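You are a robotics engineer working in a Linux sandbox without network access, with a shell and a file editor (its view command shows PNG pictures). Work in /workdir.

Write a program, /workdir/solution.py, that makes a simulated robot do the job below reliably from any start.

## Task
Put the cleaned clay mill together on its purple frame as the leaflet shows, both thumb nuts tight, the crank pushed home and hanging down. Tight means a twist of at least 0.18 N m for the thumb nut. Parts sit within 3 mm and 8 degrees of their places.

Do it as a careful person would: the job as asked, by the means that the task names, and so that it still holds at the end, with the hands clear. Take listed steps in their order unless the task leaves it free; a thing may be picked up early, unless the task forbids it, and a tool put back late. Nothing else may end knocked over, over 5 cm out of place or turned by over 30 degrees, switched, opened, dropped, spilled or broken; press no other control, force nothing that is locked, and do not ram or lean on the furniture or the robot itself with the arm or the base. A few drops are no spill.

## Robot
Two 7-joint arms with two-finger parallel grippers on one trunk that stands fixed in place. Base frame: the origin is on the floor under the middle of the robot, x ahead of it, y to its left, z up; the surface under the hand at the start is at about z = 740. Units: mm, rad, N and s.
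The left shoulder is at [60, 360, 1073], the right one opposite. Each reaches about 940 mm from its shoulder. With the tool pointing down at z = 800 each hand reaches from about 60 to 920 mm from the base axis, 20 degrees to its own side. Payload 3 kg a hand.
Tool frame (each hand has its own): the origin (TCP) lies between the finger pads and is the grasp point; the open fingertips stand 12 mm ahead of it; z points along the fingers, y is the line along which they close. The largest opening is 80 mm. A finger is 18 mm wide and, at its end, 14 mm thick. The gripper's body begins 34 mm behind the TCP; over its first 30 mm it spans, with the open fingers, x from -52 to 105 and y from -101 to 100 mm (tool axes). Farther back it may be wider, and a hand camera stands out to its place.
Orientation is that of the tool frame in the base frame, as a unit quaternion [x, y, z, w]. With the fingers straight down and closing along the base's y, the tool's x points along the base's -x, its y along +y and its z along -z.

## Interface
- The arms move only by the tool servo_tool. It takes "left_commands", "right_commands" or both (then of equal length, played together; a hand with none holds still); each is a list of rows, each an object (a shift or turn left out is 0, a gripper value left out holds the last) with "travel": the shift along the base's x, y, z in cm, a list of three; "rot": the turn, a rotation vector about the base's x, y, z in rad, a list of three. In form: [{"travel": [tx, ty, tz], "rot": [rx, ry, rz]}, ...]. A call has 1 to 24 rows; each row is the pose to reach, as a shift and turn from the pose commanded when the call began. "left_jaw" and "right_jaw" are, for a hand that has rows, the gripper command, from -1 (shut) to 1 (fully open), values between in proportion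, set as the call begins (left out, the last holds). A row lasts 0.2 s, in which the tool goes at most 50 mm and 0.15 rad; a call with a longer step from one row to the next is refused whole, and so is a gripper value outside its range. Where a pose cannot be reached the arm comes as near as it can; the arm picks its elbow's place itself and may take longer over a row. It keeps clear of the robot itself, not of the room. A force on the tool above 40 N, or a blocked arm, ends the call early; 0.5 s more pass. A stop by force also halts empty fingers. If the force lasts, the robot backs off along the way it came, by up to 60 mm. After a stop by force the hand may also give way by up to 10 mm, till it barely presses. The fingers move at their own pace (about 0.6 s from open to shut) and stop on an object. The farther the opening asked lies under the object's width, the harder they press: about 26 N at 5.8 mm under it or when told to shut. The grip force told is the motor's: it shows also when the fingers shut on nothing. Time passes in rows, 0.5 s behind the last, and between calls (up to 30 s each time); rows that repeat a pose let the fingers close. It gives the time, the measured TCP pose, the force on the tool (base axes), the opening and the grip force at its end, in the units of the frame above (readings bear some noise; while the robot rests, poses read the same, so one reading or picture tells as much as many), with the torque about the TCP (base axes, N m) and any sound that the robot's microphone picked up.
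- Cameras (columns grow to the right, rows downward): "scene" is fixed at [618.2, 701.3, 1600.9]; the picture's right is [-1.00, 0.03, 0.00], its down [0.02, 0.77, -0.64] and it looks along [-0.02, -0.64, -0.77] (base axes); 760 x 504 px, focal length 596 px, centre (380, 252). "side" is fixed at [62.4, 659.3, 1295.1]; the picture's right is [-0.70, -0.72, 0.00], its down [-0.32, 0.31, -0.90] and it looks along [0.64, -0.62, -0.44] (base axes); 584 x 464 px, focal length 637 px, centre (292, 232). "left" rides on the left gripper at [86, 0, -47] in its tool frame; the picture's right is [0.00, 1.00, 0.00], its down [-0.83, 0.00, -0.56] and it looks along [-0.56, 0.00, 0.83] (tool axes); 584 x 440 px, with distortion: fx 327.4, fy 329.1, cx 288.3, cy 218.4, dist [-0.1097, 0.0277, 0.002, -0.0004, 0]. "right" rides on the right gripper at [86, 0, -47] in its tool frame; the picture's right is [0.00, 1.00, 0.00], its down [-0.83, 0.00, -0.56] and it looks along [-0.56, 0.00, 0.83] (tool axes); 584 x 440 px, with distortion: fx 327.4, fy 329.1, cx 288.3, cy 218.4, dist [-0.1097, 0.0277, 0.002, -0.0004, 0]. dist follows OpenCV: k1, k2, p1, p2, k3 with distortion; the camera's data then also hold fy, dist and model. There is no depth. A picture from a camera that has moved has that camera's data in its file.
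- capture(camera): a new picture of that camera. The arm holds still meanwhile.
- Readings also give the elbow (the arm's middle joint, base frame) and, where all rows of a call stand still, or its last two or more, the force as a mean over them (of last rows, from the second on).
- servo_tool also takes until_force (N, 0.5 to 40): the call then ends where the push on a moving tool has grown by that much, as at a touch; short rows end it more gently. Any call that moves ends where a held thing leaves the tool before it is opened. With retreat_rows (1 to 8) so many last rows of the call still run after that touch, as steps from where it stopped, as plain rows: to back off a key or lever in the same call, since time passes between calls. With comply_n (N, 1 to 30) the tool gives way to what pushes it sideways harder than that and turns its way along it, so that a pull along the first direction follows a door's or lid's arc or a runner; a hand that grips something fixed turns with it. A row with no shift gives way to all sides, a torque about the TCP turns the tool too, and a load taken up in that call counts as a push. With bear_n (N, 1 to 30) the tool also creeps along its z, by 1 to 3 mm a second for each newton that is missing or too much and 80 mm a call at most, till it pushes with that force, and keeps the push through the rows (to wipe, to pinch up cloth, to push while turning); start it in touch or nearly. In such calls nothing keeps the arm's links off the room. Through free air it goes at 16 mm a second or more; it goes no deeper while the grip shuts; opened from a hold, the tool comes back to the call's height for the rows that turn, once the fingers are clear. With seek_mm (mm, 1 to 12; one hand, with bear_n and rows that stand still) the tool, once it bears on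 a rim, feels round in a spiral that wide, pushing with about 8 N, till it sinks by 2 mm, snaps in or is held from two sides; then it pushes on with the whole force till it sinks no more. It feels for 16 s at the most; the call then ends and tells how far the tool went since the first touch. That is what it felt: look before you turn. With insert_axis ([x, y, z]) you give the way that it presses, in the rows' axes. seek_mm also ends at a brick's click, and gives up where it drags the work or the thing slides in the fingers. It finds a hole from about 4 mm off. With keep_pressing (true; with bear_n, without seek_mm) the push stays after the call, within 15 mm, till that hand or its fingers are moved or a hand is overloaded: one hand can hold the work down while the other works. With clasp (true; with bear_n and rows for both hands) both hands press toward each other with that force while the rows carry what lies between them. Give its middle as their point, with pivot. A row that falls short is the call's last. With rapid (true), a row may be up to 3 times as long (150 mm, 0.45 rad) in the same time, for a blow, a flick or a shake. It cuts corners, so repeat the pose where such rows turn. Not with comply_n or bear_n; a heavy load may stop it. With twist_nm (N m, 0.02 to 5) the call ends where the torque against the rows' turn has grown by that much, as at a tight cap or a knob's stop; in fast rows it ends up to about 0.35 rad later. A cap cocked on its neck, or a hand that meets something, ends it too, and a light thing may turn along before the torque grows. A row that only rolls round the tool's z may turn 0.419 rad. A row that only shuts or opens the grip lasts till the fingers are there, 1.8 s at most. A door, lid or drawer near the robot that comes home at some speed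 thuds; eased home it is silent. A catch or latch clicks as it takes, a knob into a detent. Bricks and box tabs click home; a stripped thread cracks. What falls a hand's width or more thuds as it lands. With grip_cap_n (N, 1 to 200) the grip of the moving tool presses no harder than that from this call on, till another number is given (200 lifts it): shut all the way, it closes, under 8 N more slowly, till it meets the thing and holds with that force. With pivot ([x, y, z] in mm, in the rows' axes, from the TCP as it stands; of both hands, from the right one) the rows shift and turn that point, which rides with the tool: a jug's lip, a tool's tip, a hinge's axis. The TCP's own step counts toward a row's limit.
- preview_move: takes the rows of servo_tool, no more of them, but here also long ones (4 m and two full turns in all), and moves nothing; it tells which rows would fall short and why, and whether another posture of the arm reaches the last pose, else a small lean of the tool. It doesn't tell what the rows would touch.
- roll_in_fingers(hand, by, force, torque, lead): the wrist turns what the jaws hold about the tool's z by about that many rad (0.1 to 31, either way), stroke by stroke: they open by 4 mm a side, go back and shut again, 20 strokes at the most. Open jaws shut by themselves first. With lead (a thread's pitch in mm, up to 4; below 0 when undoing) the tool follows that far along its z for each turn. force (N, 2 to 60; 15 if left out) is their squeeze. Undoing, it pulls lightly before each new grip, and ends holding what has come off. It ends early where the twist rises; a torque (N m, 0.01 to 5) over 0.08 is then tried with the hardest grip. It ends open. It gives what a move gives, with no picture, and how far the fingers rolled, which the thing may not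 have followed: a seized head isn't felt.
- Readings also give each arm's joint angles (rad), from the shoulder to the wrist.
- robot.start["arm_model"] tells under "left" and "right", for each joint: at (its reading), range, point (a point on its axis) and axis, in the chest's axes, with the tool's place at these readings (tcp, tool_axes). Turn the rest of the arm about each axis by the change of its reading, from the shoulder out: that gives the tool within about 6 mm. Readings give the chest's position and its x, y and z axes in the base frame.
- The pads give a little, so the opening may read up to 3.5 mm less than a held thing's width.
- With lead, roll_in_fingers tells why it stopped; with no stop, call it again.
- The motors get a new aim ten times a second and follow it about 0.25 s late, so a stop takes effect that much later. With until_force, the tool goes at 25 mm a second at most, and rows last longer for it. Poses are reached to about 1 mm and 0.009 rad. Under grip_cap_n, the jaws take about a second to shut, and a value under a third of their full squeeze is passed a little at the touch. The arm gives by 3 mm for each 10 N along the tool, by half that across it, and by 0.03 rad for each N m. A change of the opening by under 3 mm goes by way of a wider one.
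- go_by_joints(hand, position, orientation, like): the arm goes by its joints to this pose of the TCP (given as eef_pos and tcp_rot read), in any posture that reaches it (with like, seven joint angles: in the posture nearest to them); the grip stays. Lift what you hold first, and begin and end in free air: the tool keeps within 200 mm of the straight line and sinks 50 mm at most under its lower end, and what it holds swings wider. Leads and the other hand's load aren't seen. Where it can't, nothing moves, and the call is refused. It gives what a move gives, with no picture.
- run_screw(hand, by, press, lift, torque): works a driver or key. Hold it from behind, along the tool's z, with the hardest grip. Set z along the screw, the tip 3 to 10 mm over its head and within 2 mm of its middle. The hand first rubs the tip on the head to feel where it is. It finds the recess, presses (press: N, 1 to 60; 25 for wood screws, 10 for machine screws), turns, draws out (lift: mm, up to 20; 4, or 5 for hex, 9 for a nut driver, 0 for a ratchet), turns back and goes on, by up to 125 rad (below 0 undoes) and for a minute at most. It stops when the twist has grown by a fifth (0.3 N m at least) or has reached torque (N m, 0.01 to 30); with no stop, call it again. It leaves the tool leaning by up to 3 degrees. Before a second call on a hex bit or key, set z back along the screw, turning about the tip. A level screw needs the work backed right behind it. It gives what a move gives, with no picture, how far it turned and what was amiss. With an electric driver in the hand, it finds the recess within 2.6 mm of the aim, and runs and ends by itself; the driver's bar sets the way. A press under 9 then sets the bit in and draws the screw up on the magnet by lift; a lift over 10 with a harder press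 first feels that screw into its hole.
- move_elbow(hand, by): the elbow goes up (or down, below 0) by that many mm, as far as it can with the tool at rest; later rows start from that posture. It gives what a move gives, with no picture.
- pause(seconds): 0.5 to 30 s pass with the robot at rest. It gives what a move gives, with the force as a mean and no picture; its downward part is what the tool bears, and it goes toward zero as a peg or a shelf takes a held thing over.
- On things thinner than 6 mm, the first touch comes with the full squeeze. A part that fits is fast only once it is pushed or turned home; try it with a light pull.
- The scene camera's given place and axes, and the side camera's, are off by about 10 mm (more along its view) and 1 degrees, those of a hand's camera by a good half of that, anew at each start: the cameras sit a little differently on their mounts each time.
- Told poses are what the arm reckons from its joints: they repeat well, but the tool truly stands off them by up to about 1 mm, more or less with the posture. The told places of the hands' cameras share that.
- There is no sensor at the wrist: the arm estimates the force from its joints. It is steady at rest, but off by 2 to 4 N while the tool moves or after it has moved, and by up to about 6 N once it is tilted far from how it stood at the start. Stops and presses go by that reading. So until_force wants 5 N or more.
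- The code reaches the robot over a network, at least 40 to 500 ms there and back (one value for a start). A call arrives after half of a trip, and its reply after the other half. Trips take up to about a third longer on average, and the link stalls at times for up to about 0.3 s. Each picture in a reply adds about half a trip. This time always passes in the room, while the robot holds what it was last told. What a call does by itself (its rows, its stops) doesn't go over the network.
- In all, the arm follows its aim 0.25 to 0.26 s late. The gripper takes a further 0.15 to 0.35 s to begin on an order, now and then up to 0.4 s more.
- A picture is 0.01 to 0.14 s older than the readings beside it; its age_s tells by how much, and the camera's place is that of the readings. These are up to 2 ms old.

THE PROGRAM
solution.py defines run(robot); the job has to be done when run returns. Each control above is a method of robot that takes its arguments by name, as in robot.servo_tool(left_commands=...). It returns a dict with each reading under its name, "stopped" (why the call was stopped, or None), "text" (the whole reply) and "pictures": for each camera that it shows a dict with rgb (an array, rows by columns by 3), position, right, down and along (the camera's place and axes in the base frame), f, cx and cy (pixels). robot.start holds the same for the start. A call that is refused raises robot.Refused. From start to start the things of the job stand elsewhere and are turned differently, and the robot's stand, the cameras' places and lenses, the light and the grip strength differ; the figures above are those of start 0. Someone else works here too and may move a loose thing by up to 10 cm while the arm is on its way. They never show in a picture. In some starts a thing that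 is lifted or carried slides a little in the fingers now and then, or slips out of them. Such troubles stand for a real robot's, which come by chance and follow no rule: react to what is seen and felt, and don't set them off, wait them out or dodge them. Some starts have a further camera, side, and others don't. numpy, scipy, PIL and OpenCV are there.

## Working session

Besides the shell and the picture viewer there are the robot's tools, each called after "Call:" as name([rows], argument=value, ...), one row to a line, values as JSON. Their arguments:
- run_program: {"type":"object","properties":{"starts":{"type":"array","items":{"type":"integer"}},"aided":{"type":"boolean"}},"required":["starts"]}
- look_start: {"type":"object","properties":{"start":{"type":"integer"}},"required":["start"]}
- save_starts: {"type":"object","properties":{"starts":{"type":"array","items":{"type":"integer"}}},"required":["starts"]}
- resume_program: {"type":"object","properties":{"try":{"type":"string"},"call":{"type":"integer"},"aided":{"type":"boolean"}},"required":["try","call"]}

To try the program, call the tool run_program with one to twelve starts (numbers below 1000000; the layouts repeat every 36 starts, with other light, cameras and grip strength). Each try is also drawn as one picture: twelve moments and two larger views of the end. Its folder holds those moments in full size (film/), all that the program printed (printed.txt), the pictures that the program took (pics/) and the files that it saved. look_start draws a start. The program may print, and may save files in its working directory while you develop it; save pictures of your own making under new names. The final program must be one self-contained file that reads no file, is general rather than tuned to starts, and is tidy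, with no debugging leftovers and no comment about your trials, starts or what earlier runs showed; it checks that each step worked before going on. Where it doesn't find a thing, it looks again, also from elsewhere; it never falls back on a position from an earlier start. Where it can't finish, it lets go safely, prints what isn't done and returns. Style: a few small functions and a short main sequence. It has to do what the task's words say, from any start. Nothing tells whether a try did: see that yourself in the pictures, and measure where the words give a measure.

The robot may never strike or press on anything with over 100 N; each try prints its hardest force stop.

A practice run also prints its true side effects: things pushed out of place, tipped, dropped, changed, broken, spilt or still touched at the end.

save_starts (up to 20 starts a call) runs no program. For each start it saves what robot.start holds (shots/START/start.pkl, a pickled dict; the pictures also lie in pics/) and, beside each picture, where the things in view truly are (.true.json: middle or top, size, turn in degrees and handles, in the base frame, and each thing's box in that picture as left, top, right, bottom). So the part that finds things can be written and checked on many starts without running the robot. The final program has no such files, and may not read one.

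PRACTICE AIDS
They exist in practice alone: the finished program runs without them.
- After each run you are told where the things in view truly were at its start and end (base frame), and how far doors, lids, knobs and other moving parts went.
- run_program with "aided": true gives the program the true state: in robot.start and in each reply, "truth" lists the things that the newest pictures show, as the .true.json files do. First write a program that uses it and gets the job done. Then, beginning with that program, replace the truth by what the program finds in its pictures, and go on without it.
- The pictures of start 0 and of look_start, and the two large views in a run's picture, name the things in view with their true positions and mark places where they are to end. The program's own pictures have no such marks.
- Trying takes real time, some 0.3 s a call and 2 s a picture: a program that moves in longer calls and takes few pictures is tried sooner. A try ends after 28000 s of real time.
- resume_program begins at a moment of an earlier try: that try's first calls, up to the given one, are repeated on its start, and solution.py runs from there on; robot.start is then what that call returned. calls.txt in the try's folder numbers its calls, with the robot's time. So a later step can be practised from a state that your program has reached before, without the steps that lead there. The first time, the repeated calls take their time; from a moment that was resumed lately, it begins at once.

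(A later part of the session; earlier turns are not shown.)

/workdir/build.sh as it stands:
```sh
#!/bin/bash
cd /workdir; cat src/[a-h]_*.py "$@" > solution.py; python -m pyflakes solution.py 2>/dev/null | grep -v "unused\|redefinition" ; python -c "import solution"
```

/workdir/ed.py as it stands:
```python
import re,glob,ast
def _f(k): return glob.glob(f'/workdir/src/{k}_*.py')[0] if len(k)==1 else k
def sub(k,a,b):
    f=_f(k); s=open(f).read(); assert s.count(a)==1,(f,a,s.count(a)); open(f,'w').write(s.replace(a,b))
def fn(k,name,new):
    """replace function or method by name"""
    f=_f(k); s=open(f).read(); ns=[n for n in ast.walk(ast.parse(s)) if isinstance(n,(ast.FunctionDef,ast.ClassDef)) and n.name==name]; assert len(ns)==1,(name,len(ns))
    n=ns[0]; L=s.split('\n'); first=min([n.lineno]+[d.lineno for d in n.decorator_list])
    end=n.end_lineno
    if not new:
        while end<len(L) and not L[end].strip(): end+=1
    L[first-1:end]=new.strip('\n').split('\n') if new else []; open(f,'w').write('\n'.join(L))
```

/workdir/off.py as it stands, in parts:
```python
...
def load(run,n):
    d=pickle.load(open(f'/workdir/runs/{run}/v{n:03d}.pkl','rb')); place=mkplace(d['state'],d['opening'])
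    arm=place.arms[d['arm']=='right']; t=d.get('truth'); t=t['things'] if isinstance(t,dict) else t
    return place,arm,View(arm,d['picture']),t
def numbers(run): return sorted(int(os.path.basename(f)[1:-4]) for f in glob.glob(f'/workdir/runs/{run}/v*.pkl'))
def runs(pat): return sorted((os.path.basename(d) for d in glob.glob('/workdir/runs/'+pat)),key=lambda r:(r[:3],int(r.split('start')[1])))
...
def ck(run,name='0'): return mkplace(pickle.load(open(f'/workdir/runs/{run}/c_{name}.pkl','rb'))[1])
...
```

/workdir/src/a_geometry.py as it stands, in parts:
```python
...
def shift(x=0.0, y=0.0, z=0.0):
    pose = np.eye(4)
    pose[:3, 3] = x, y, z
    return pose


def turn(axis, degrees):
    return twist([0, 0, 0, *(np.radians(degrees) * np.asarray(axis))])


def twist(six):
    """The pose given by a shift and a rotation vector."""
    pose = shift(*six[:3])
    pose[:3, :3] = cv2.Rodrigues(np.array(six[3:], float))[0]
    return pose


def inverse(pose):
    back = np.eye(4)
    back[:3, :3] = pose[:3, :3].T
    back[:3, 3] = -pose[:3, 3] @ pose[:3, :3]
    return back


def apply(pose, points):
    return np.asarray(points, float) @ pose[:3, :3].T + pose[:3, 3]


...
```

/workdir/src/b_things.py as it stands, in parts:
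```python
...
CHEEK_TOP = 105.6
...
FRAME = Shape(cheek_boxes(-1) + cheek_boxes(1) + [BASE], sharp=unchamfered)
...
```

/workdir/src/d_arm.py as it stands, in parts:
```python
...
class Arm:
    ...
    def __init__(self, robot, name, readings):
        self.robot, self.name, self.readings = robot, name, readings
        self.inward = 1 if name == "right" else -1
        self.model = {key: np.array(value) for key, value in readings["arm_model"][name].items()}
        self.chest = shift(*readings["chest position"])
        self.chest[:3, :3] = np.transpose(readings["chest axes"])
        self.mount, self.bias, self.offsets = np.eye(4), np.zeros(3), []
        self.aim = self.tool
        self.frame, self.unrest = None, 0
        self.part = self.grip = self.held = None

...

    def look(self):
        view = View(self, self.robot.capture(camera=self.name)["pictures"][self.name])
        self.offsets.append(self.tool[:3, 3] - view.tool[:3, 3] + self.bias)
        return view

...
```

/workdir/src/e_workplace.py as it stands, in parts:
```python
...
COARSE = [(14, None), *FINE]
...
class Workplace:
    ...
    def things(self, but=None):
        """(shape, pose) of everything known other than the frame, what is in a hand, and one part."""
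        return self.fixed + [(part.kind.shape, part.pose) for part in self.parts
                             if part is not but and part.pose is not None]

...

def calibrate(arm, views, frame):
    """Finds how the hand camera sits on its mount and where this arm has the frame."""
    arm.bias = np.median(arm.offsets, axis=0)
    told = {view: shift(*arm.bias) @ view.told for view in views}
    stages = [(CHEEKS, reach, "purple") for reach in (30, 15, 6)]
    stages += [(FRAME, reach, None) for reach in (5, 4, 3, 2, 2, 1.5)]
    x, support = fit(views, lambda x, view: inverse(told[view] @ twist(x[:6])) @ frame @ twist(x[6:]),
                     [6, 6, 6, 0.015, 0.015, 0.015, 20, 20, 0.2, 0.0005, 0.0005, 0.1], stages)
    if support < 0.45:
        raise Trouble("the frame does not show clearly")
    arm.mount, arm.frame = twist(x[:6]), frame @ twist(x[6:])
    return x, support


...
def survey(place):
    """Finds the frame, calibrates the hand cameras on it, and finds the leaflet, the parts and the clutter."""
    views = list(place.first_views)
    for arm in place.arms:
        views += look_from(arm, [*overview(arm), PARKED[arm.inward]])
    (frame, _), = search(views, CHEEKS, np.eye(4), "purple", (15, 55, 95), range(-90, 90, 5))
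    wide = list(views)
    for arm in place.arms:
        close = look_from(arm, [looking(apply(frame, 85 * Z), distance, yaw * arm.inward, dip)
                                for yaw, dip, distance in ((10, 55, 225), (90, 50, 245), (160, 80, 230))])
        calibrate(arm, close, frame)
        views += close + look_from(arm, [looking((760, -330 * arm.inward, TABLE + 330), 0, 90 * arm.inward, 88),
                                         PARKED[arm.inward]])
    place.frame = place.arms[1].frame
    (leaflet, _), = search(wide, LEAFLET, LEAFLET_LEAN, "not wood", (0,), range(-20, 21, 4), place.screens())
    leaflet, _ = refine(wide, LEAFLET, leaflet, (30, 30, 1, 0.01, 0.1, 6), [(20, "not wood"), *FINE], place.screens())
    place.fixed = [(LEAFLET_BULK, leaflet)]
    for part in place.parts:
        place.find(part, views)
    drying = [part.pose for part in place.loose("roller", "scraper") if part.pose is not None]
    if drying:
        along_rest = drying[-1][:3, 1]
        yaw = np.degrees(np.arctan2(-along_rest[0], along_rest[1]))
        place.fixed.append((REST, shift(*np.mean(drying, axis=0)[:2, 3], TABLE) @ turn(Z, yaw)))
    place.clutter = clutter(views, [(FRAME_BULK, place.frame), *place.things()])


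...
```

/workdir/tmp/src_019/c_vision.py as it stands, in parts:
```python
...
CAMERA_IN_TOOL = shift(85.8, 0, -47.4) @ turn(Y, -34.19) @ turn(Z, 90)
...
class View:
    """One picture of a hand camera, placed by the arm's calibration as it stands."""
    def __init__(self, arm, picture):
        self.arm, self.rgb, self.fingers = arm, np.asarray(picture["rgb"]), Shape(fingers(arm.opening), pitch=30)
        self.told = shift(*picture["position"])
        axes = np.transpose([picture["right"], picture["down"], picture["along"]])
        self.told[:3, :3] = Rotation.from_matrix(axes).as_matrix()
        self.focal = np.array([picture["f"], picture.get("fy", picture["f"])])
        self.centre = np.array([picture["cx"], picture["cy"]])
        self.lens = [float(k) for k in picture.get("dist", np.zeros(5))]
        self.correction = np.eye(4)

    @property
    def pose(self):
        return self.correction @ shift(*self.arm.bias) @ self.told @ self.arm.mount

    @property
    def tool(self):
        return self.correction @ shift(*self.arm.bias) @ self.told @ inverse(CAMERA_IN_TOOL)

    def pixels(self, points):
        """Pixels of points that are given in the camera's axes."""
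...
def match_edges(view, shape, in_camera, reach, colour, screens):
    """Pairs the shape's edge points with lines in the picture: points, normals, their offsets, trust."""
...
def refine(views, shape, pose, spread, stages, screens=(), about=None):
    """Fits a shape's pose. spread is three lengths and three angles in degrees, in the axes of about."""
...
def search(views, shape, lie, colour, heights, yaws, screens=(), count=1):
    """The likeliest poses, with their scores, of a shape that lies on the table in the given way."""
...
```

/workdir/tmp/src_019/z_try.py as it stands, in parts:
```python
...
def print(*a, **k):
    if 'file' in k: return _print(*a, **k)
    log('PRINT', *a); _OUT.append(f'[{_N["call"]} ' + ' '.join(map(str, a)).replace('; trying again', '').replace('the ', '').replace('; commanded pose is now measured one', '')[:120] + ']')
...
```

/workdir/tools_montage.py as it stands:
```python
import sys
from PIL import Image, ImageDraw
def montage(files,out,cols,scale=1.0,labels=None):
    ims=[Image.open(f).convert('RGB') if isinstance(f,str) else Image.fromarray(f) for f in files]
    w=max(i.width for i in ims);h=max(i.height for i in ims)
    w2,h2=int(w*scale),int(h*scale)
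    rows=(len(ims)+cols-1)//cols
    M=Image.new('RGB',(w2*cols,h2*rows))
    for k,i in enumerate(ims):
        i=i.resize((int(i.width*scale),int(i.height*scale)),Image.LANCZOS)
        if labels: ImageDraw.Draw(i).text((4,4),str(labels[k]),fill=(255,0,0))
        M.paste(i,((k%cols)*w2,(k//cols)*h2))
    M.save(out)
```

```bash
cd /workdir && cp -r src tmp/src_021 && cat > tmp/e1.py <<'E'
from ed import *
sub('c','''        self.correction = np.eye(4)

    @property
    def pose(self):
        return self.correction @ shift(*self.arm.bias) @ self.told @ self.arm.mount

    @property
    def tool(self):
        return self.correction @ shift(*self.arm.bias) @ self.told @ inverse(CAMERA_IN_TOOL)
''','''        self.offset = (arm.tool - self.told @ inverse(CAMERA_IN_TOOL))[:3, 3]
        self.correction = np.eye(4)

    @property
    def tool(self):
        return self.correction @ shift(*self.arm.bias[:3]) @ self.told @ shift(*self.arm.bias[3:]) @ inverse(CAMERA_IN_TOOL)

    @property
    def pose(self):
        return self.tool @ CAMERA_IN_TOOL @ self.arm.mount
''')
sub('d','self.mount, self.bias, self.offsets = np.eye(4), np.zeros(3), []','self.mount, self.bias = np.eye(4), np.zeros(6)')
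fn('d','look','''
    def look(self):
        return View(self, self.robot.capture(camera=self.name)["pictures"][self.name])
''')
sub('e','''def calibrate(arm, views, frame):
    """Finds how the hand camera sits on its mount and where this arm has the frame."""
    arm.bias = np.median(arm.offsets, axis=0)
    told = {view: shift(*arm.bias) @ view.told for view in views}
''','''def told_bias(views):
    """How far a camera's told place is from agreeing with the tool's: a little in base axes, the rest in its own."""
    slopes = np.vstack([np.c_[np.eye(3), view.told[:3, :3]] for view in views] + [np.diag([0.4, 0.4, 0.7, 0.2, 0.2, 0.04])])
    return np.linalg.lstsq(slopes, np.concatenate([view.offset for view in views] + [np.zeros(6)]), rcond=None)[0]


def calibrate(arm, views, frame):
    """Finds how the hand camera sits on its mount and where this arm has the frame."""
    arm.bias = told_bias(views)
    told = {view: view.tool @ CAMERA_IN_TOOL for view in views}
''')
E
python - < tmp/e1.py; ./build.sh
cat > tmp/cal.py <<'E'
from off import *
import re,sys
from multiprocessing import Pool
from scipy.optimize import least_squares
np.set_printoptions(precision=1)
def getviews(run,name,A,ns):
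    out=[]
    for n in ns:
        pl,arm,v,t=load(run,n)
        if arm.name!=name: continue
        sc=pl.things()+[(s,(v.tool if o is arm else o.aim)@p) for o in pl.arms for s,p in o.loads]
        v.offset=arm.offsets[-1]; v.arm=A; v.sc=sc; v.n=n; out.append(v)
    return out
def one(a):
    run,name=a; L=open(f'runs/{run}/log.txt').read(); place=ck(run); A=place.arms[name=='right']
    ns=numbers(run); first=getviews(run,name,A,ns[:16]); later=getviews(run,name,A,sorted(set(map(int,re.findall(r'v(\d+) FRAME',L))))[:50])
    fr=A.frame; A.mount=np.eye(4); A.frame=None
    calibrate(A,first[:6],fr); bias=A.bias
    M=[]
    for v in first[3:6]+later:
        p,s=max((refine([v],FRAME,shift(*d)@A.frame,(1.5,1.5,1,.2,.2,.3),COARSE,v.sc,about=A.frame@shift(z=CHEEK_TOP)) for d in ((0,0),(0,2),(0,-2))),key=lambda o:o[1])
        if s>.6: M.append((v.pose,v,match_edges(v,FRAME,inverse(v.pose)@p,2,None,v.sc)))
    def res(x):
        out=[]
        for i,(vp,v,(P,N,O,T)) in enumerate(M):
            c=inverse(vp@twist(x[:6]*(1,1,1,.004,.004,.004)))@shift(*x[6:9]+x[10+3*i:13+3*i])@A.frame@turn(Z,x[9])
            out.append(((v.pixels(apply(c,P))*N).sum(1)-O)*T**.5)
        return np.r_[np.concatenate(out),x[10:]*6,x[8]*6]
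    a=least_squares(res,np.zeros(10+3*len(M)),loss='soft_l1',f_scale=1.5,max_nfev=8)
    ref=A.mount@twist(a.x[:6]*(1,1,1,.004,.004,.004)); rf=shift(*a.x[6:9])@A.frame@turn(Z,a.x[9])
    pickle.dump((ref,rf,bias,len(M)),open(f'tmp/ref_{run}_{name}.pkl','wb'))
    err=lambda m:(CAMERA_IN_TOOL@m@inverse(ref)@inverse(CAMERA_IN_TOOL)@shift(z=20))[:3,3]-20*Z
    e6=err(A.mount); f6=(A.frame-rf)[:3,3]
    A.mount=np.eye(4); A.frame=None; S_.told_bias,tb=(lambda v:bias),S_.told_bias
    calibrate(A,first[3:6],fr); S_.told_bias=tb
    return f"{run[2:]} {name[0]} {len(M)} mount {ref[:3,3]} e3 {err(A.mount)} f3 {(A.frame-rf)[:3,3]} e6 {e6} f6 {f6}"
with Pool(2) as P: print('\n'.join(P.map(one,[(r,n) for r in runs('020*')+['021_start%d'%i for i in (134,137,138,140)] for n in ('left','right')])))
E
time python - < tmp/cal.py
```

```text
0_start118 l 19 mount [-1.7 -2.4  3.4] e3 [-0.   0.3  0.6] f3 [-0.1  0.2 -0.3] e6 [0.  0.6 0.5] f6 [-0.2  0.1 -0.2]
0_start118 r 31 mount [ 0.8 -1.2  0.8] e3 [-0.2 -0.3 -0.1] f3 [-0.2 -0.2  0.3] e6 [0.2 0.1 0. ] f6 [-0.1 -0.1  0.2]
0_start119 l 21 mount [-1.7 -0.7 -2.6] e3 [-0.3 -0.1  0.2] f3 [-0.2 -0.2 -0.2] e6 [-0.3  0.1  0.1] f6 [-0.2 -0.1 -0.2]
0_start119 r 31 mount [-1.8  5.2  5.2] e3 [-0.  -0.1  0.1] f3 [ 0.1 -0.2  0.1] e6 [ 0.1 -0.1  0.1] f6 [ 0.1 -0.2  0.2]
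0_start121 l 20 mount [-3.6 -5.1 -7.9] e3 [-0.4  0.   0.8] f3 [-0.  -0.1 -0.6] e6 [-0.3  0.   0.7] f6 [-0.  -0.1 -0.6]
0_start121 r 32 mount [5.5 4.7 9. ] e3 [-0.5 -0.8  0.1] f3 [0.3 0.3 0. ] e6 [-0.5 -0.7  0.1] f6 [0.2 0.4 0. ]
0_start122 l 21 mount [ 3.3  1.7 -4. ] e3 [0.2 0.1 0.4] f3 [-0.   0.3 -0.2] e6 [0.3 0.3 0.3] f6 [-0.   0.2 -0.2]
0_start122 r 23 mount [ 0.8  3.  -4.9] e3 [-0.2 -0.2  0.5] f3 [ 0.   0.  -0.3] e6 [-0.   0.1  0.5] f6 [ 0.   0.1 -0.3]
0_start123 l 37 mount [ -3.2   0.1 -13.7] e3 [-0.2 -0.2  0.4] f3 [ 0.1 -0.1 -0. ] e6 [-0.2 -0.1  0.3] f6 [ 0.1 -0.1  0. ]
0_start123 r 11 mount [-6.9 -4.7 12.9] e3 [-0.1 -0.1 -0.3] f3 [-0.1 -0.1  0.1] e6 [ 0.2 -0.3 -0.2] f6 [-0.1 -0.1  0. ]
0_start125 l 27 mount [ 5.6 -0.6 14.3] e3 [-0.   0.2 -0.1] f3 [-0.1 -0.   0.1] e6 [ 0.2 -0.1  0.1] f6 [-0.1 -0.1 -0. ]
0_start125 r 23 mount [ -1.2   2.  -12.9] e3 [ 0.1 -0.5 -0.2] f3 [-0.1 -0.1  0.4] e6 [ 0.4 -0.2 -0.1] f6 [ 0.  -0.1  0.4]
0_start126 l 28 mount [ 3.9  7.  -1. ] e3 [-0.  -0.5  0.4] f3 [ 0.1  0.  -0.1] e6 [ 0.1 -0.2  0.3] f6 [ 0.1  0.1 -0.1]
0_start126 r 27 mount [ 0.6 -1.8  3.6] e3 [-0.3 -0.6  0.1] f3 [ 0.2 -0.   0. ] e6 [-0.  -0.6  0.2] f6 [ 0.1  0.1 -0. ]
0_start128 l 31 mount [ 7.5 -4.  -8.2] e3 [-0.2 -0.1 -0.6] f3 [-0.3  0.1  0.8] e6 [ 0.3 -0.1 -0.4] f6 [-0.3 -0.   0.7]
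0_start128 r 21 mount [ 1.6 -0.5 -0.4] e3 [ 0.  -0.  -0.6] f3 [-0.1  0.   0.9] e6 [ 0.  -0.1 -0.7] f6 [-0.1  0.   0.9]
0_start129 l 25 mount [ 4.5  0.4 -8.9] e3 [ 0.1 -0.1  0.3] f3 [-0.   0.1 -0.1] e6 [0.3 0.2 0.3] f6 [-0.1  0.   0. ]
0_start129 r 24 mount [-6.7  1.5 10.6] e3 [ 0.2 -0.  -0.5] f3 [ 0.  -0.1  0.7] e6 [ 0.4 -0.1 -0.6] f6 [-0.  -0.1  0.8]
0_start130 l 28 mount [ 1.5 -4.8 -2.6] e3 [-0.  -0.4 -0. ] f3 [-0.1  0.2  0.1] e6 [ 0.1 -0.4  0.1] f6 [-0.1  0.3  0.1]
0_start130 r 23 mount [ 2.7 -1.4  7.4] e3 [-0.1  0.1 -0.7] f3 [-0.2  0.1  0.6] e6 [ 0.1  0.  -0.6] f6 [-0.2  0.1  0.5]
0_start132 l 15 mount [-0.4 -6.1  1.6] e3 [-0.1 -0.   0.6] f3 [ 0.1 -0.1 -0.5] e6 [-0.1  0.2  0.5] f6 [ 0.1 -0.1 -0.4]
0_start132 r 30 mount [-7.3 -7.8  1. ] e3 [-0.1 -0.3  0.3] f3 [ 0.1 -0.  -0.1] e6 [-0.1 -0.1  0.1] f6 [ 0.1 -0.   0. ]
0_start142 l 22 mount [ 2.8 -3.8 -3.7] e3 [-0.  -0.2  0.1] f3 [0.3 0.  0. ] e6 [-0.   0.2 -0.1] f6 [0.3 0.1 0.1]
0_start142 r 20 mount [-4.6 -0.1 -1.6] e3 [-0.1  0.   0.3] f3 [ 0.1  0.  -0.2] e6 [-0.1  0.   0.1] f6 [ 0.1  0.  -0.1]
1_start134 l 21 mount [-3.8 -2.7 -0.1] e3 [-0.2  0.5  0.9] f3 [ 0.2 -0.1 -0.8] e6 [-0.1  0.5  0.9] f6 [ 0.2 -0.1 -0.9]
1_start134 r 27 mount [ 1.4  4.6 -1.5] e3 [-0.2 -0.3  0.5] f3 [ 0.2 -0.  -0.3] e6 [-0.2 -0.3  0.5] f6 [ 0.2 -0.  -0.3]
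1_start137 l 23 mount [ -3.7  -3.4 -13.7] e3 [ 0.2 -0.5  0. ] f3 [-0.1  0.   0.1] e6 [-0.1 -0.2 -0.1] f6 [-0.1  0.1  0. ]
1_start137 r 19 mount [ -0.5   7.  -12.3] e3 [-0.1  0.   0.8] f3 [ 0.1 -0.1 -0.6] e6 [ 0.  -0.   0.7] f6 [ 0.1 -0.1 -0.5]
1_start138 l 29 mount [ 1.1 -0.5  0.2] e3 [-0.1  0.3 -0.4] f3 [-0.1 -0.1  0.5] e6 [ 0.1 -0.1 -0.2] f6 [-0.1 -0.1  0.4]
1_start138 r 20 mount [-1.4  4.3 -6.3] e3 [-0.  -0.2 -0.9] f3 [-0.2 -0.1  1. ] e6 [ 0.2 -0.5 -0.9] f6 [-0.3 -0.1  1. ]
1_start140 l 25 mount [3.9 4.6 9.1] e3 [-0.3  0.2  0.6] f3 [ 0.2 -0.1 -0.5] e6 [-0.3  0.3  0.6] f6 [ 0.2 -0.1 -0.5]
1_start140 r 25 mount [-0.2 -0.9 -0.4] e3 [-0.2 -0.2 -0.2] f3 [-0.2  0.1  0.4] e6 [ 0.1 -0.3 -0.2] f6 [-0.1  0.1  0.3]
real	2m46.768s
user	5m19.903s
sys	0m2.558s
```

```bash
cd /workdir && cat > tmp/e2.py <<'E'
from ed import *
sub('e','''    arm.bias = told_bias(views)
''','')
sub('e','''        calibrate(arm, close, frame)
''','''        arm.bias = told_bias([view for view in wide + close if view.arm is arm])
        calibrate(arm, close, frame)
''')
sub('e','[6, 6, 6, 0.015, 0.015, 0.015, 20,','[6, 6, 10, 0.015, 0.015, 0.015, 20,')
E
python - < tmp/e2.py; ./build.sh
cat > tmp/nutstat.py <<'E'
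import re,glob,numpy as np
for f in sorted(glob.glob('runs/0[12]*/log.txt')):
    if f[5:8]<'017': continue
    L=[l for l in open(f) if l[0]=='#']; out=[]
    pos=lambda l:np.array(eval(re.search(r"-> (\[.*?\])",l)[1])); F=lambda l:np.array(eval(re.search(r"F (\[.*?\])",l)[1]))
    for i,l in enumerate(L):
        if 'roll_in' in l and ' 21r ' not in L[i-1] and any(' 22r ' in x for x in L[i-3:i]):
            j=max(k for k in range(i-3,i) if ' 22r ' in L[k])
            out.append('%s short %.1f F %.1f>%.1f o%s|%s'%(l.split()[0],(pos(L[i-1])-pos(L[j-1]))[2]+7.5,F(L[j-1])[2],F(L[i-1])[2],re.search(r" o (\S+)",L[i-1])[1],(re.search(r"'stopped': '([^']*)",l) or [0,''])[1][:25]))
    print(f[5:17],*out)
E
python - < tmp/nutstat.py; grep -h -o "roll_in.*'stopped': '[^']*" runs/*/log.txt | sed "s/.*'stopped': '//; s/[0-9.]\+/N/g" | sort | uniq -c
```

```text
017_start16/
017_start19/ #242 short 0.3 F 0.4>2.1 o25.3| #292 short 0.6 F 1.2>1.1 o25.3|
017_start23/
017_start25/
017_start27/ #227 short 0.4 F 0.3>-0.9 o26.8| #353 short -0.1 F 0.0>0.5 o25.8|
017_start3/l #243 short -0.6 F -0.4>1.0 o27.2| #304 short 0.3 F 1.0>2.4 o26.2|
017_start6/l #275 short 0.6 F -1.2>-2.3 o27.4| #338 short 0.2 F 0.8>3.5 o26.4|
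017_start7/l
018_start16/ #221 short 0.0 F -2.8>-0.3 o25.6| #277 short 0.2 F -1.8>0.3 o25.6|
018_start23/ #227 short 0.2 F -0.4>1.5 o26.3| #278 short 0.5 F 0.7>1.4 o25.5|
018_start25/
018_start28/
018_start31/
018_start33/ #234 short 0.4 F 0.3>0.6 o26.9| #279 short 0.4 F 0.0>-0.4 o27.2|
018_start35/ #227 short -0.4 F 0.2>2.1 o25.5| #269 short 0.2 F -1.8>0.3 o25.5|
018_start7/l
019_start2/l #313 short -0.2 F 0.4>0.0 o26.9| #356 short 0.5 F 2.5>1.5 o26.6|
019_start42/ #499 short 0.4 F 0.1>-0.3 o25.5| #559 short 0.0 F 0.2>-1.4 o27.2|
019_start43/ #283 short 0.2 F -0.2>1.9 o26.8| #345 short 0.8 F 1.7>1.2 o27.0|
019_start5/l #409 short 0.3 F -0.7>-1.7 o25.5| #464 short 0.8 F 0.8>0.2 o25.5|
019_start67/ #404 short 0.1 F 1.9>2.5 o25.7|
019_start8/l #410 short 0.7 F 0.0>0.8 o26.5|
020_start118 #265 short 0.5 F -0.5>-0.2 o26.6| #340 short 0.1 F -0.6>-1.0 o27.1|
020_start119 #211 short 0.1 F 0.2>-0.6 o27.4| #311 short -0.1 F 0.2>0.2 o27.4|
020_start121 #270 short -0.5 F 0.9>1.3 o27.3| #325 short 1.1 F 0.4>4.1 o25.5|
020_start122 #222 short 0.8 F 2.2>-0.6 o25.6| #276 short 0.6 F 1.1>3.0 o26.8|
020_start123
020_start125 #228 short 1.0 F 0.5>1.4 o27.2| #290 short 0.2 F -0.4>-0.2 o26.8|
020_start126 #219 short 0.1 F 1.4>1.7 o26.9| #265 short 0.4 F 0.9>1.8 o26.6|
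020_start128 #222 short 0.4 F -0.4>-0.3 o27.0| #268 short 0.1 F 0.5>1.2 o27.0|
020_start129 #223 short 0.5 F 0.4>0.4 o26.5| #289 short -0.1 F 0.7>1.1 o27.0|
020_start130 #212 short 0.5 F 0.8>-0.5 o26.8| #267 short 0.2 F -1.1>0.5 o26.4|
020_start132 #219 short 0.9 F 0.0>2.0 o25.5| #256 short 0.8 F 2.5>3.9 o25.5|
020_start142 #257 short -0.1 F 1.5>1.6 o25.5|
021_start122 #224 short 0.1 F -0.3>1.2 o26.8| #279 short 0.5 F -0.4>-0.1 o26.5|
021_start123 #396 short -0.2 F 0.6>1.6 o25.9| #456 short 1.2 F 1.2>3.2 o27.1|the grip shut on nothing #938 short 0.0 F 1.1>1.7 o25.7|
021_start132 #322 short 0.2 F 2.1>-1.2 o25.5| #360 short 0.2 F -1.1>0.3 o26.9|
021_start134 #261 short 0.3 F -0.3>1.4 o25.5| #314 short 0.3 F -0.2>0.8 o26.4|
021_start137 #301 short 1.9 F 0.7>4.7 o25.8|the grip shut on nothing #1450 short -102.6 F -0.7>-0.8 o38.6| #3907 short -101.7 F -1.3>-0.8 o38.4|
021_start138 #230 short 0.2 F 0.0>0.6 o26.3| #284 short -0.6 F 0.6>-0.5 o25.5|
021_start140 #234 short 0.6 F 1.1>1.5 o27.0| #288 short -0.1 F 0.2>0.7 o27.0|
021_start142 #227 short 0.4 F 0.9>2.1 o26.2| #290 short 0.0 F 0.0>-1.3 o26.2|
      3 it turns too hard, or the strokes slip, at about N N m
      2 the grip shut on nothing
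      5 the jaws are shut, and hold nothing
     92 the twist at the wrist rose to the torque asked for
```

```bash
cd /workdir && ./lg.sh 021_start132 50 128 170
```

```text
#50 t128 r 5r [0. 0. 30.] -> [441.2 -67.8 793.3] o 57.0 40.9
 v51 TRUE tray in tool [-0. 0.7 -0.1] -60.0 0 [770.0 788.0]
 v51 TRAY sup 0.95 moved [-0.67 0.9 0.88] [0.07 -0.03 0.21] at [448. -79.33 779.83]
#52 t137 r 24r [96.6 -37.3 25.1] -> [538.6 -105.2 818.2] o 57.0 40.1
#53 t139 r 5r [16.8 -6.5 4.4] -> [555.3 -111.6 822.7] o 57.0 39.8
#54 t142 r 12r [149.9 -1. 0.] -> [704.6 -113.1 823.3] o 57.0 40.2
 v55 TRUE tray in tool [-0.6 -0.2 -0.4] 90.0 0 [800.0 818.0]
 v55 TRAY sup 0.96 moved [-0.08 -0.14 0.23] [0.22 0.06 0.26] at [704.84 -98.28 809.28]
#56 t144 r 4r [0.1 -1.3 -13.5] -> [705.2 -113.6 809.4] o 57.0 40.1
 v57 TRUE tray in tool [-0.2 0.4 -0.] 90.0 0 [786.0 804.0]
 v57 TRAY sup 0.96 moved [0.03 -0.08 -0.17] [0.15 0.04 0.24] at [705.3 -98.82 795.33]
#58 t146 r 2r [0.2 0. 0.] -> [705.1 -113.6 809.4] o 57.0 40.4
#59 t148 r 22r [0. 0. -7.5] {uf: 14} -> [706.7 -113.9 807.1] o 0.0 31.1 {stopped: 8 (right hand): the held thing left the tool}
#60 t150 r 2r [-1.6 -0.1 2.3] -> [705.2 -114.1 809.4] o 0.0 31.3
PRINT the tray did not go in; trying again
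#61 t151 r 6r [0. 0. 170.6] -> [705.0 -114.4 980.0] o 0.0 31.4
===== lost61 call 61 cpu 37
#62 t157 r 23r [-73.1 73.2 39.4] {jaw: 1.0} -> [631.4 -41.2 1019.6] o 80.1 0.0
#64 t160 r 10r [-26.6 -99.9 -0.1] {jaw: 1.0} -> [605.5 -141.2 1019.4] o 80.1 0.0
#66 t164 r 11r [81.9 -75.1 -0.] {jaw: 1.0} -> [687.3 -216.2 1018.8] o 80.1 0.0
#68 t167 r 11r [102.7 42.6 0.1] {jaw: 1.0} -> [789.8 -173.9 1019.4] o 80.1 0.0
FIND tray [63 65 67 69] rating 0.82 [707.05 -98.31 753.67 1.18 1. -0.21]
#70 t203 r 24r [-74.3 70.9 -124.6] {jaw: -1.0} -> [716.1 -102.6 895.2] o 0.0 29.4
#71 t206 r 13r [-38.8 37. -65.] {jaw: -1.0} -> [677.0 -65.7 829.2] o 0.0 29.4
#72 t211 r 20r [-0. 18.8 -53.5] {uf: 8.0} -> [677.2 -48.2 778.8] o 0.0 29.7 {stopped: " 20 (right hand): touch
#73 t212 r 3r [-0.4 1.3 -2.7] {uf: 10.0} -> [677.3 -47.9 778.5] F [-0.9 -0.3 7.6] o 0.0 29.0
#74 t218 r 24r [-119.8 -12.1 33.7] -> [556.2 -59.3 809.4] o 0.0 28.8
#75 t219 r 4r [-0.2 -6.7 20.] -> [556.4 -66.1 829.6] o 0.0 28.9
===== lost75 call 75 cpu 87
#76 t222 r 10r [-73.5 72.9 189.6] {jaw: 1.0} -> [482.9 6.8 1019.3] o 80.1 0.0
#78 t225 r 10r [-26.7 -99.9 0.] {jaw: 1.0} -> [456.4 -93.5 1020.1] o 80.1 0.1
#80 t227 r move_elbow {hand: right by: 100} -> [456.3 -93.3 1020.0] o 80.1 0.2 {right OOR: row 1}
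#81 t230 r 11r [82.1 -74.7 -0.6] {jaw: 1.0} -> [538.9 -167.5 1018.9] o 80.1 0.1
#83 t231 r move_elbow {hand: right by: 100} -> [538.8 -167.3 1019.0] o 80.1 0.0 {right OOR: row 1}
#84 t234 r 11r [102.4 41.8 0.4] {jaw: 1.0} -> [640.9 -125.2 1019.1] o 80.1 0.1
FIND tray [77 79 82 85] rating 0.87 [705.03 -96.58 756. -0.41 -0.46 1.74]
#86 t266 r move_elbow {hand: right by: 100} -> [640.9 -125.3 1019.3] o 80.1 0.0 {right OOR: row 1}
#87 t271 r 24r [58.2 27.3 -124.] {jaw: -1.0} -> [699.3 -98.7 895.0] o 0.0 19.4
#88 t275 r 13r [30.3 14.3 -64.7] {jaw: -1.0} -> [729.2 -84.0 830.3] o 0.0 19.5
#89 t279 r 20r [0.1 18.9 -53.6] {uf: 8.0} -> [730.0 -66.3 780.5] o 0.0 19.1
#90 t281 r 24r [-119.8 -13.8 38.8] -> [707.1 -70.1 779.7] o 0.0 0.1 {stopped: 7 (right hand): the force on the tool passed its limit at 59 N stops so far: 1 the hardest a
===== lost90 call 90 cpu 133
#91 t283 r move_elbow {hand: right by: 100} -> [710.2 -69.3 779.8] o 0.0 0.2 {right OOR: row 1 stops so far: 1 the hardest at 59 N}
#92 t286 r 13r [-76.3 72.4 239.6] {jaw: 1.0} -> [633.6 2.7 1021.0] o 80.1 0.0 {stops so far: 1 the hardest at 59 N}
#94 t290 r 10r [-26.7 -99.9 -0.4] {jaw: 1.0} -> [606.5 -96.8 1020.0] o 80.1 0.2 {stops so far: 1 the hardest at 59 N}
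#96 t293 r 11r [82.2 -75.2 -0.2] {jaw: 1.0} -> [689.5 -172.6 1019.5] o 80.1 0.0 {stops so far: 1 the hardest at 59 N}
#98 t297 r 11r [102.7 42.7 -0.] {jaw: 1.0} -> [791.4 -129.9 1019.3] o 80.1 0.0 {stops so far: 1 the hardest at 59 N}
FIND tray [93 95 97 99] rating 0.79 [705.54 -96.39 753.29 -0.79 -0.37 -178.81]
#100 t331 r 16r [-88.8 4.7 -178.8] {jaw: -1.0} -> [703.2 -124.9 841.5] o 0.0 31.5 {stops so far: 1 the hardest at 59 N}
#101 t332 r 3r [-0.1 -0. -20.2] {jaw: -1.0} -> [702.6 -125.0 820.9] o 0.0 31.3 {stops so far: 1 the hardest at 59 N}
#102 t337 r 20r [14.5 -35.3 -41.7] {uf: 8.0} -> [717.4 -159.9 779.1] o 0.0 31.4 {stops so far: 1 the hardest at 59 N}
#103 t342 r 24r [-119.9 68.2 25.3] -> [597.3 -91.5 804.4] o 0.0 31.0 {stops so far: 1 the hardest at 59 N}
#104 t344 r 4r [-5.4 13.1 16.3] -> [592.1 -78.6 820.5] o 0.0 31.1 {stops so far: 1 the hardest at 59 N}
===== lost104 call 104 cpu 180
#105 t346 r move_elbow {hand: right by: 100} -> [592.3 -79.1 820.5] o 0.0 30.7 {right OOR: row 1 stops so far: 1 the hardest at 59 N}
#106 t351 r 24r [-70.3 70.6 190.6] {jaw: 1.0} -> [521.4 -8.2 1011.0] o 80.1 0.0 {stops so far: 1 the hardest at 59 N}
#107 t352 r 2r [-3.1 3.1 8.3] {jaw: 1.0} -> [518.9 -4.7 1019.3] o 80.1 0.1 {stops so far: 1 the hardest at 59 N}
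#109 t356 r 10r [-26.8 -100.1 0.] {jaw: 1.0} -> [491.4 -105.6 1019.3] o 80.1 0.1 {stops so far: 1 the hardest at 59 N}
#111 t359 r 11r [82.2 -75.1 0.] {jaw: 1.0} -> [574.0 -180.8 1018.8] o 80.1 0.0 {stops so far: 1 the hardest at 59 N}
#113 t362 r 11r [102.8 42.6 0.1] {jaw: 1.0} -> [676.5 -137.6 1019.2] o 80.1 0.0 {stops so far: 1 the hardest at 59 N}
FIND tray [108 110 112 114] rating 0.83 [672.37 -106.93 758.26 5.67 -4.68 115.85]
#115 t376 r 16r [-276.8 -332.1 30.7] -> [399.7 -469.9 1050.4] o 80.1 0.2 {stops so far: 1 the hardest at 59 N}
#116 t381 l 19r [197.1 -621.1 -229.6] {jaw: -0.66} -> [596.7 -151.0 820.3] o 14.0 0.0 {stops so far: 1 the hardest at 59 N}
 v117 TRAY sup 0.56 moved [-0.32 0.56 0.] [-0. -0. -0.48] at [672.05 -106.36 758.27]
#118 t383 l 2r [1.4 3.3 -9.5] -> [598.4 -148.3 810.5] o 14.0 0.1 {stops so far: 1 the hardest at 59 N}
#119 t385 l 10r [9.1 9.6 -42.9] {uf: 8.0} -> [608.3 -138.0 767.9] o 14.0 0.1 {stops so far: 1 the hardest at 59 N}
#120 t388 l 5r [0. 0. 0.] {jaw: -1.0} -> [608.2 -138.1 767.8] o 2.1 40.3 {stops so far: 1 the hardest at 59 N}
#121 t389 l 5r [0. 0. 30.] -> [608.1 -138.6 797.9] o 2.1 40.3 {stops so far: 1 the hardest at 59 N}
 v122 TRUE tray in tool [-1.2 -0.3 -0.4] 24.0 16 [778.0 835.0]
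 v122 TRAY sup 0.82 moved [-0.1 -0.09 0.4] [0.02 0.11 0.14] at [673.3 -109.74 807.25]
#123 t394 l 11r [-237.9 63.6 -6.4] -> [370.2 -74.5 791.5] o 2.1 40.0 {stops so far: 1 the hardest at 59 N}
#124 t396 l 10r [-0.1 -0.1 -30.] {uf: 8.0} -> [370.7 -74.6 766.7] o 2.1 39.8 {stopped: " 9 (left hand): touch
#125 t398 l 4r [-1. -0.2 -5.2] {uf: 10.0} -> [370.0 -75.2 766.6] o 2.1 39.7 {stopped: " 4 (left hand): touch
#126 t400 l 5r [0. 0. 0.] {jaw: -0.69} -> [370.0 -75.3 766.6] o 12.2 0.0 {stops so far: 1 the hardest at 59 N}
#127 t402 l 7r [1.4 -2.6 52.4] -> [371.5 -78.1 819.0] o 12.2 0.1 {stops so far: 1 the hardest at 59 N}
#128 t404 l move_elbow {hand: left by: 100} -> [371.6 -77.9 818.6] o 12.2 0.1 {left OOR: row 1 stops so far: 1 the hardest at 59 N}
```

```bash
cd /workdir && diff -r tmp/src_021 src | head -80; ./lg.sh 021_start123 232 262 170
```

```text
diff -r tmp/src_021/c_vision.py src/c_vision.py
28a29
>         self.offset = (arm.tool - self.told @ inverse(CAMERA_IN_TOOL))[:3, 3]
32,33c33,34
<     def pose(self):
<         return self.correction @ shift(*self.arm.bias) @ self.told @ self.arm.mount
---
>     def tool(self):
>         return self.correction @ shift(*self.arm.bias[:3]) @ self.told @ shift(*self.arm.bias[3:]) @ inverse(CAMERA_IN_TOOL)
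36,37c37,38
<     def tool(self):
<         return self.correction @ shift(*self.arm.bias) @ self.told @ inverse(CAMERA_IN_TOOL)
---
>     def pose(self):
>         return self.tool @ CAMERA_IN_TOOL @ self.arm.mount
diff -r tmp/src_021/d_arm.py src/d_arm.py
44c44
<         self.mount, self.bias, self.offsets = np.eye(4), np.zeros(3), []
---
>         self.mount, self.bias = np.eye(4), np.zeros(6)
78,80c78
<         view = View(self, self.robot.capture(camera=self.name)["pictures"][self.name])
<         self.offsets.append(self.tool[:3, 3] - view.tool[:3, 3] + self.bias)
<         return view
---
>         return View(self, self.robot.capture(camera=self.name)["pictures"][self.name])
diff -r tmp/src_021/e_workplace.py src/e_workplace.py
189a190,195
> def told_bias(views):
>     """How far a camera's told place is from agreeing with the tool's: a little in base axes, the rest in its own."""
>     slopes = np.vstack([np.c_[np.eye(3), view.told[:3, :3]] for view in views] + [np.diag([0.4, 0.4, 0.7, 0.2, 0.2, 0.04])])
>     return np.linalg.lstsq(slopes, np.concatenate([view.offset for view in views] + [np.zeros(6)]), rcond=None)[0]
> 
> 
192,193c198
<     arm.bias = np.median(arm.offsets, axis=0)
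<     told = {view: shift(*arm.bias) @ view.told for view in views}
---
>     told = {view: view.tool @ CAMERA_IN_TOOL for view in views}
197c202
<                      [6, 6, 6, 0.015, 0.015, 0.015, 20, 20, 0.2, 0.0005, 0.0005, 0.1], stages)
---
>                      [6, 6, 10, 0.015, 0.015, 0.015, 20, 20, 0.2, 0.0005, 0.0005, 0.1], stages)
227a233
>         arm.bias = told_bias([view for view in wide + close if view.arm is arm])
#234 t460 l 4r [2.1 6.3 -16.2] -> [751.8 49.5 887.5] o 3.5 37.4
 v235 TRUE scraper in tool [11.4 -0. -5.6] -90.0 3 [848.0 895.0]
#237 t462 l 2r [1.5 0.3 -1.8] -> [752.7 49.8 886.0] o 3.5 37.5
 v238 TRUE scraper in tool [10.9 0.1 -5.8] -90.0 3 [846.0 894.0]
#240 t464 l 2r [-0.3 -1. 0.1] -> [751.8 48.8 885.3] o 3.5 36.7
 v241 TRUE scraper in tool [11. 0.1 -5.5] -90.0 3 [846.0 893.0]
#243 t466 l 2r [-0.2 0.6 -0.4] -> [751.9 48.8 885.4] o 3.5 36.5
PRINT the scraper has slid too far in the fingers; trying again
#244 t467 l 2r [0. 0. 20.] -> [752.0 49.5 905.1] o 3.5 37.5
#245 t470 r move_elbow {hand: right by: 100} -> [523.5 -9.2 984.1] o 79.9 0.1 {right OOR: row 1}
#246 t474 r 14r [-123.5 -460.8 65.9] -> [399.8 -469.5 1049.8] o 79.9 0.1
#247 t480 l 24r [-146. 87.1 0.1] -> [606.1 136.4 904.9] o 3.5 37.4
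#248 t484 l 16r [-143.3 30.1 -91.4] -> [462.8 166.4 814.0] o 3.5 37.2
#249 t487 l 10r [-0. 0.1 -30.1] {uf: 8.0} -> [462.8 166.7 783.8] o 3.5 37.1
#250 t489 l 5r [0. 0. 0.] {jaw: -0.65} -> [462.7 166.7 783.8] o 13.5 0.1
#251 t491 l 7r [2.2 -4.4 51.3] -> [465.0 162.3 834.9] o 13.5 0.0
===== lost251 call 251 cpu 90
#252 t496 l 24r [-35.6 -39.4 96.4] {jaw: 1.0} -> [429.8 122.7 931.6] o 79.8 0.0
#253 t501 l 22r [-32.5 -36. 88.] {jaw: 1.0} -> [397.0 87.0 1019.9] o 79.8 0.0
#255 t504 l 10r [-26.8 99.9 -0.1] {jaw: 1.0} -> [369.8 186.9 1019.8] o 79.8 0.0
#257 t507 l 11r [82.1 75.1 -0.1] {jaw: 1.0} -> [452.7 262.2 1019.3] o 79.8 0.0
#259 t510 l 11r [102.6 -42.6 0.] {jaw: 1.0} -> [555.1 218.9 1019.6] o 79.8 0.1
FIND scraper [254 256 258 260] rating 0.48 [459.71 164.55 763.2 -15.47 -4.19 -148.52]
#261 t525 l 24r [57.2 80.1 -122.9] {jaw: -0.62} -> [612.0 299.5 896.5] o 14.8 0.1
#262 t528 l 11r [24.9 34.8 -53.4] {jaw: -0.62} -> [637.1 334.0 842.7] o 14.8 0.0
 v263 SCRAPER sup 0.75 moved [-2.87 -0.33 0.] [0. -0. 1.2] at [635.3 318.94 770.47]
```

```bash
cd /workdir && grep -n "PRINT\|=====\|FIND" runs/021_start123/log.txt | sed -n '12,75p' | cut -c1-150 | cut -d: -f2-; cat > tmp/q.py <<'E'
from off import *
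run='021_start123'; last=None
for n in numbers(run):
    if n<230 or n>700: continue
    d=pickle.load(open(f'runs/{run}/v{n:03d}.pkl','rb')); t=d['truth']; t=t['things'] if isinstance(t,dict) else t
    s=[(tuple(int(c) for c in x['centre']),x['tilt']) for x in t if 'scraper' in x['name']]
    if any(c[0][0]>800 for c in s): print(n,s); break
E
python - < tmp/q.py
```

```text
===== 1 call 64 cpu 31
===== 2 call 85 cpu 41
PRINT the roller is no longer where it was; trying again
===== lost103 call 103 cpu 48
FIND roller [106, 109, 111, 113] rating 0.66 [ 432.75   83.36  752.38    0.     -0.   -148.87]
===== 3 call 135 cpu 61
PRINT the scraper did not go in; trying again
PRINT the scraper did not go in; trying again
PRINT the scraper did not go in; trying again
PRINT the scraper did not go in; trying again
PRINT the scraper has slid too far in the fingers; trying again
===== lost251 call 251 cpu 90
FIND scraper [254, 256, 258, 260] rating 0.48 [ 459.71  164.55  763.2   -15.47   -4.19 -148.52]
===== 4 call 299 cpu 110
===== 5 call 332 cpu 118
===== 6 call 357 cpu 129
===== 7 call 378 cpu 133
===== 8 call 440 cpu 140
PRINT the nut does not sit in its place; trying again
===== lost868 call 868 cpu 147
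FIND nut [870, 872, 874, 876] rating 0.57 [788.81 -64.3  753.3   41.38 -82.93  41.38]
===== lost881 call 881 cpu 160
FIND nut [883, 885, 887, 889] rating 0.60 [ 778.5   -75.18  748.     76.08 -163.13   -0.  ]
PRINT the nut did not go in; trying again
===== 9 call 968 cpu 180
PRINT the crank did not go in; trying again
PRINT the crank has slid too far in the fingers; trying again
PRINT there is no room to set the crank down; trying again
PRINT there is no room to set the crank down; trying again
PRINT there is no room to set the crank down; trying again
PRINT there is no room to set the crank down; trying again
PRINT there is no room to set the crank down; trying again
PRINT there is no room to set the crank down; trying again
PRINT there is no room to set the crank down; trying again
PRINT there is no room to set the crank down; trying again
PRINT there is no room to set the crank down; trying again
PRINT there is no room to set the crank down; trying again
PRINT giving up: too many mishaps in one step. Not in place: crank
PRINT there is no room to set the crank down; trying again
PRINT there is no room to set the crank down; trying again
347 [((816, 82, 744), 90), ((663, 51, 823), 0)]
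```

```bash
cd /workdir && ./lg.sh 021_start123 278 334 150; python show.py 021_start123 299 332 347 2>&1 | tail -3
```

```text
#280 t560 l 2r [-0.1 -0.5 0.1] -> [749.1 40.6 887.2] o 3.3 36.6
 v281 TRUE scraper in tool [1.4 -0. -0.4] 90.0 0 [847.0 893.0]
#283 t563 l 2r [-0.1 0.3 0.1] -> [749.1 40.6 887.2] o 3.3 36.6
#284 t568 l 22r [-0. -0. -7.5] {uf: 14} -> [748.5 40.6 883.2] F [-1.3 0.1 5.5] o 3.3 37.5
 v285 TRUE scraper in tool [2.1 -0.5 -1.1] 90.0 2 [842.0 892.0]
#287 t572 l 11r [-0. -0. -27.5] {uf: 8} -> [748.2 39.8 859.9] o 3.5 36.4 {stopped: " 11 (left hand): touch
#288 t574 l 5r [0.2 1. -7.3] {uf: 10} -> [748.5 39.3 856.1] F [-2.7 -1.0 6.0] o 3.5 36.6
#289 t576 l 5r [0. 0. 0.] {jaw: -0.72} -> [748.3 39.3 856.0] o 11.6 0.1
#290 t578 l 7r [-0. -0. 53.] -> [748.7 40.3 905.3] o 11.6 0.0
#291 t579 r move_elbow {hand: right by: 100} -> [524.1 -8.9 983.4] o 79.9 0.0 {right OOR: row 1}
#292 t582 r 14r [-124.1 -461.1 66.6] -> [399.7 -469.9 1050.4] o 79.9 0.0
#293 t585 l 12r [-87.7 18.2 59.5] {jaw: 1.0} -> [661.5 58.5 965.1] o 79.8 0.0
 v294 SCRAPER sup 0.40 moved [-0.7 -0.94 0.03] [-0.04 -0.22 -0.21] at [746.66 50.09 822.77]
#295 t588 l 8r [21.8 31.5 -0.] {jaw: 1.0} -> [683.4 90.2 964.9] o 79.8 0.0
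#297 t592 l 14r [-282.9 379.7 85.1] -> [399.4 469.9 1050.1] o 79.8 0.0
#298 t596 r 16r [260.8 513. -85.1] {jaw: 1.0} -> [660.4 42.8 964.9] o 79.9 0.0
===== 4 call 299 cpu 110
#300 t601 r 16r [-260.7 -513. 85.1] -> [400.0 -470.2 1049.7] o 79.9 0.1
#301 t602 l move_elbow {hand: left by: 100} -> [400.0 469.9 1050.0] o 79.8 0.1 {left OOR: row 1}
#302 t605 l 11r [72.6 -297.8 -215.8] {jaw: -0.62} -> [472.3 171.8 833.4] o 15.5 0.1
 v303 SCRAPER sup 0.47 moved [-0.97 -1.87 -0.] [0. -0. -0.01] at [458.74 162.68 763.2]
#304 t606 l 2r [-2.7 -2.8 -9.6] -> [469.6 169.9 824.6] o 15.5 0.0
#305 t609 l 11r [-7.9 -4.9 -44.1] {uf: 8.0} -> [462.3 164.4 780.4] o 15.5 0.0
#306 t611 l 5r [0. 0. 0.] {jaw: -1.0} -> [462.2 164.4 780.5] o 3.3 36.6
#307 t613 l 5r [0. 0. 30.] -> [462.0 164.6 810.6] o 3.3 37.2
 v308 TRUE scraper in tool [0.1 0.2 0.3] 121.0 12 [770.0 817.0]
 v308 SCRAPER sup 0.73 moved [-1.52 1.14 -0.67] [0.48 0.7 0.3] at [456.55 160.09 793.45]
#309 t618 l 13r [201.3 -115.3 92.9] -> [663.5 49.3 903.4] o 3.3 36.8
#310 t622 r 13r [40. 461. -66.3] {jaw: 1.0} -> [439.7 -8.9 983.7] o 79.9 0.1
 v311 TRUE scraper in tool [-0.4 -0.7 -0.2] 90.0 1 [861.0 911.0]
#313 t624 l 4r [0.8 2.2 -15.9] -> [664.2 51.7 887.4] o 3.3 36.7
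 v314 TRUE scraper in tool [-0.7 -0.3 -0.2] 90.0 1 [846.0 893.0]
#316 t627 l 2r [-0.7 -0.4 0.6] -> [663.1 51.3 888.5] o 3.3 36.9
 v317 TRUE scraper in tool [-0.3 -0.2 -0.1] 90.0 1 [847.0 894.0]
#319 t629 l 2r [0.3 0.1 0.5] -> [663.1 51.4 888.5] o 3.3 36.9
 v320 TRUE scraper in tool [-0.4 -0.2 -0.1] 90.0 1 [847.0 894.0]
#322 t631 l 2r [0. 0.1 -0.1] -> [663.1 51.4 888.5] o 3.3 37.2
#323 t636 l 22r [-0. -0. -7.5] {uf: 14} -> [663.5 51.3 881.2] o 3.3 36.7
 v324 TRUE scraper in tool [-0.3 -0.5 0.6] 90.0 1 [840.0 887.0]
#326 t640 l 11r [-0. -0. -27.5] {uf: 8} -> [663.3 51.2 853.6] o 3.3 37.3
#327 t642 l 5r [0. 0. 0.] {jaw: -0.72} -> [663.3 51.2 853.6] o 11.3 0.0
#328 t644 l 7r [-0. -0. 53.] -> [663.3 51.5 906.4] o 11.3 0.1
#329 t646 r move_elbow {hand: right by: 100} -> [440.2 -9.2 983.8] o 79.9 0.0 {right OOR: row 1}
#330 t649 r 13r [-40.2 -460.8 66.2] -> [399.6 -469.6 1049.7] o 79.9 0.1
#331 t652 l 12r [-2.8 7.5 58.5] {jaw: 1.0} -> [660.8 58.2 964.7] o 80.0 0.0
 v332 SCRAPER sup 0.99 moved [0.24 0.66 -0.82] [0.25 0.03 0.05] at [663.9 51.52 821.91]
===== 5 call 332 cpu 118
#333 t657 l 14r [-260.8 411.3 85.1] -> [399.9 470.4 1049.8] o 80.0 0.1
#334 t658 r move_elbow {hand: right by: 100} -> [399.8 -469.7 1049.9] o 79.9 0.0 {right OOR: row 1}
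```

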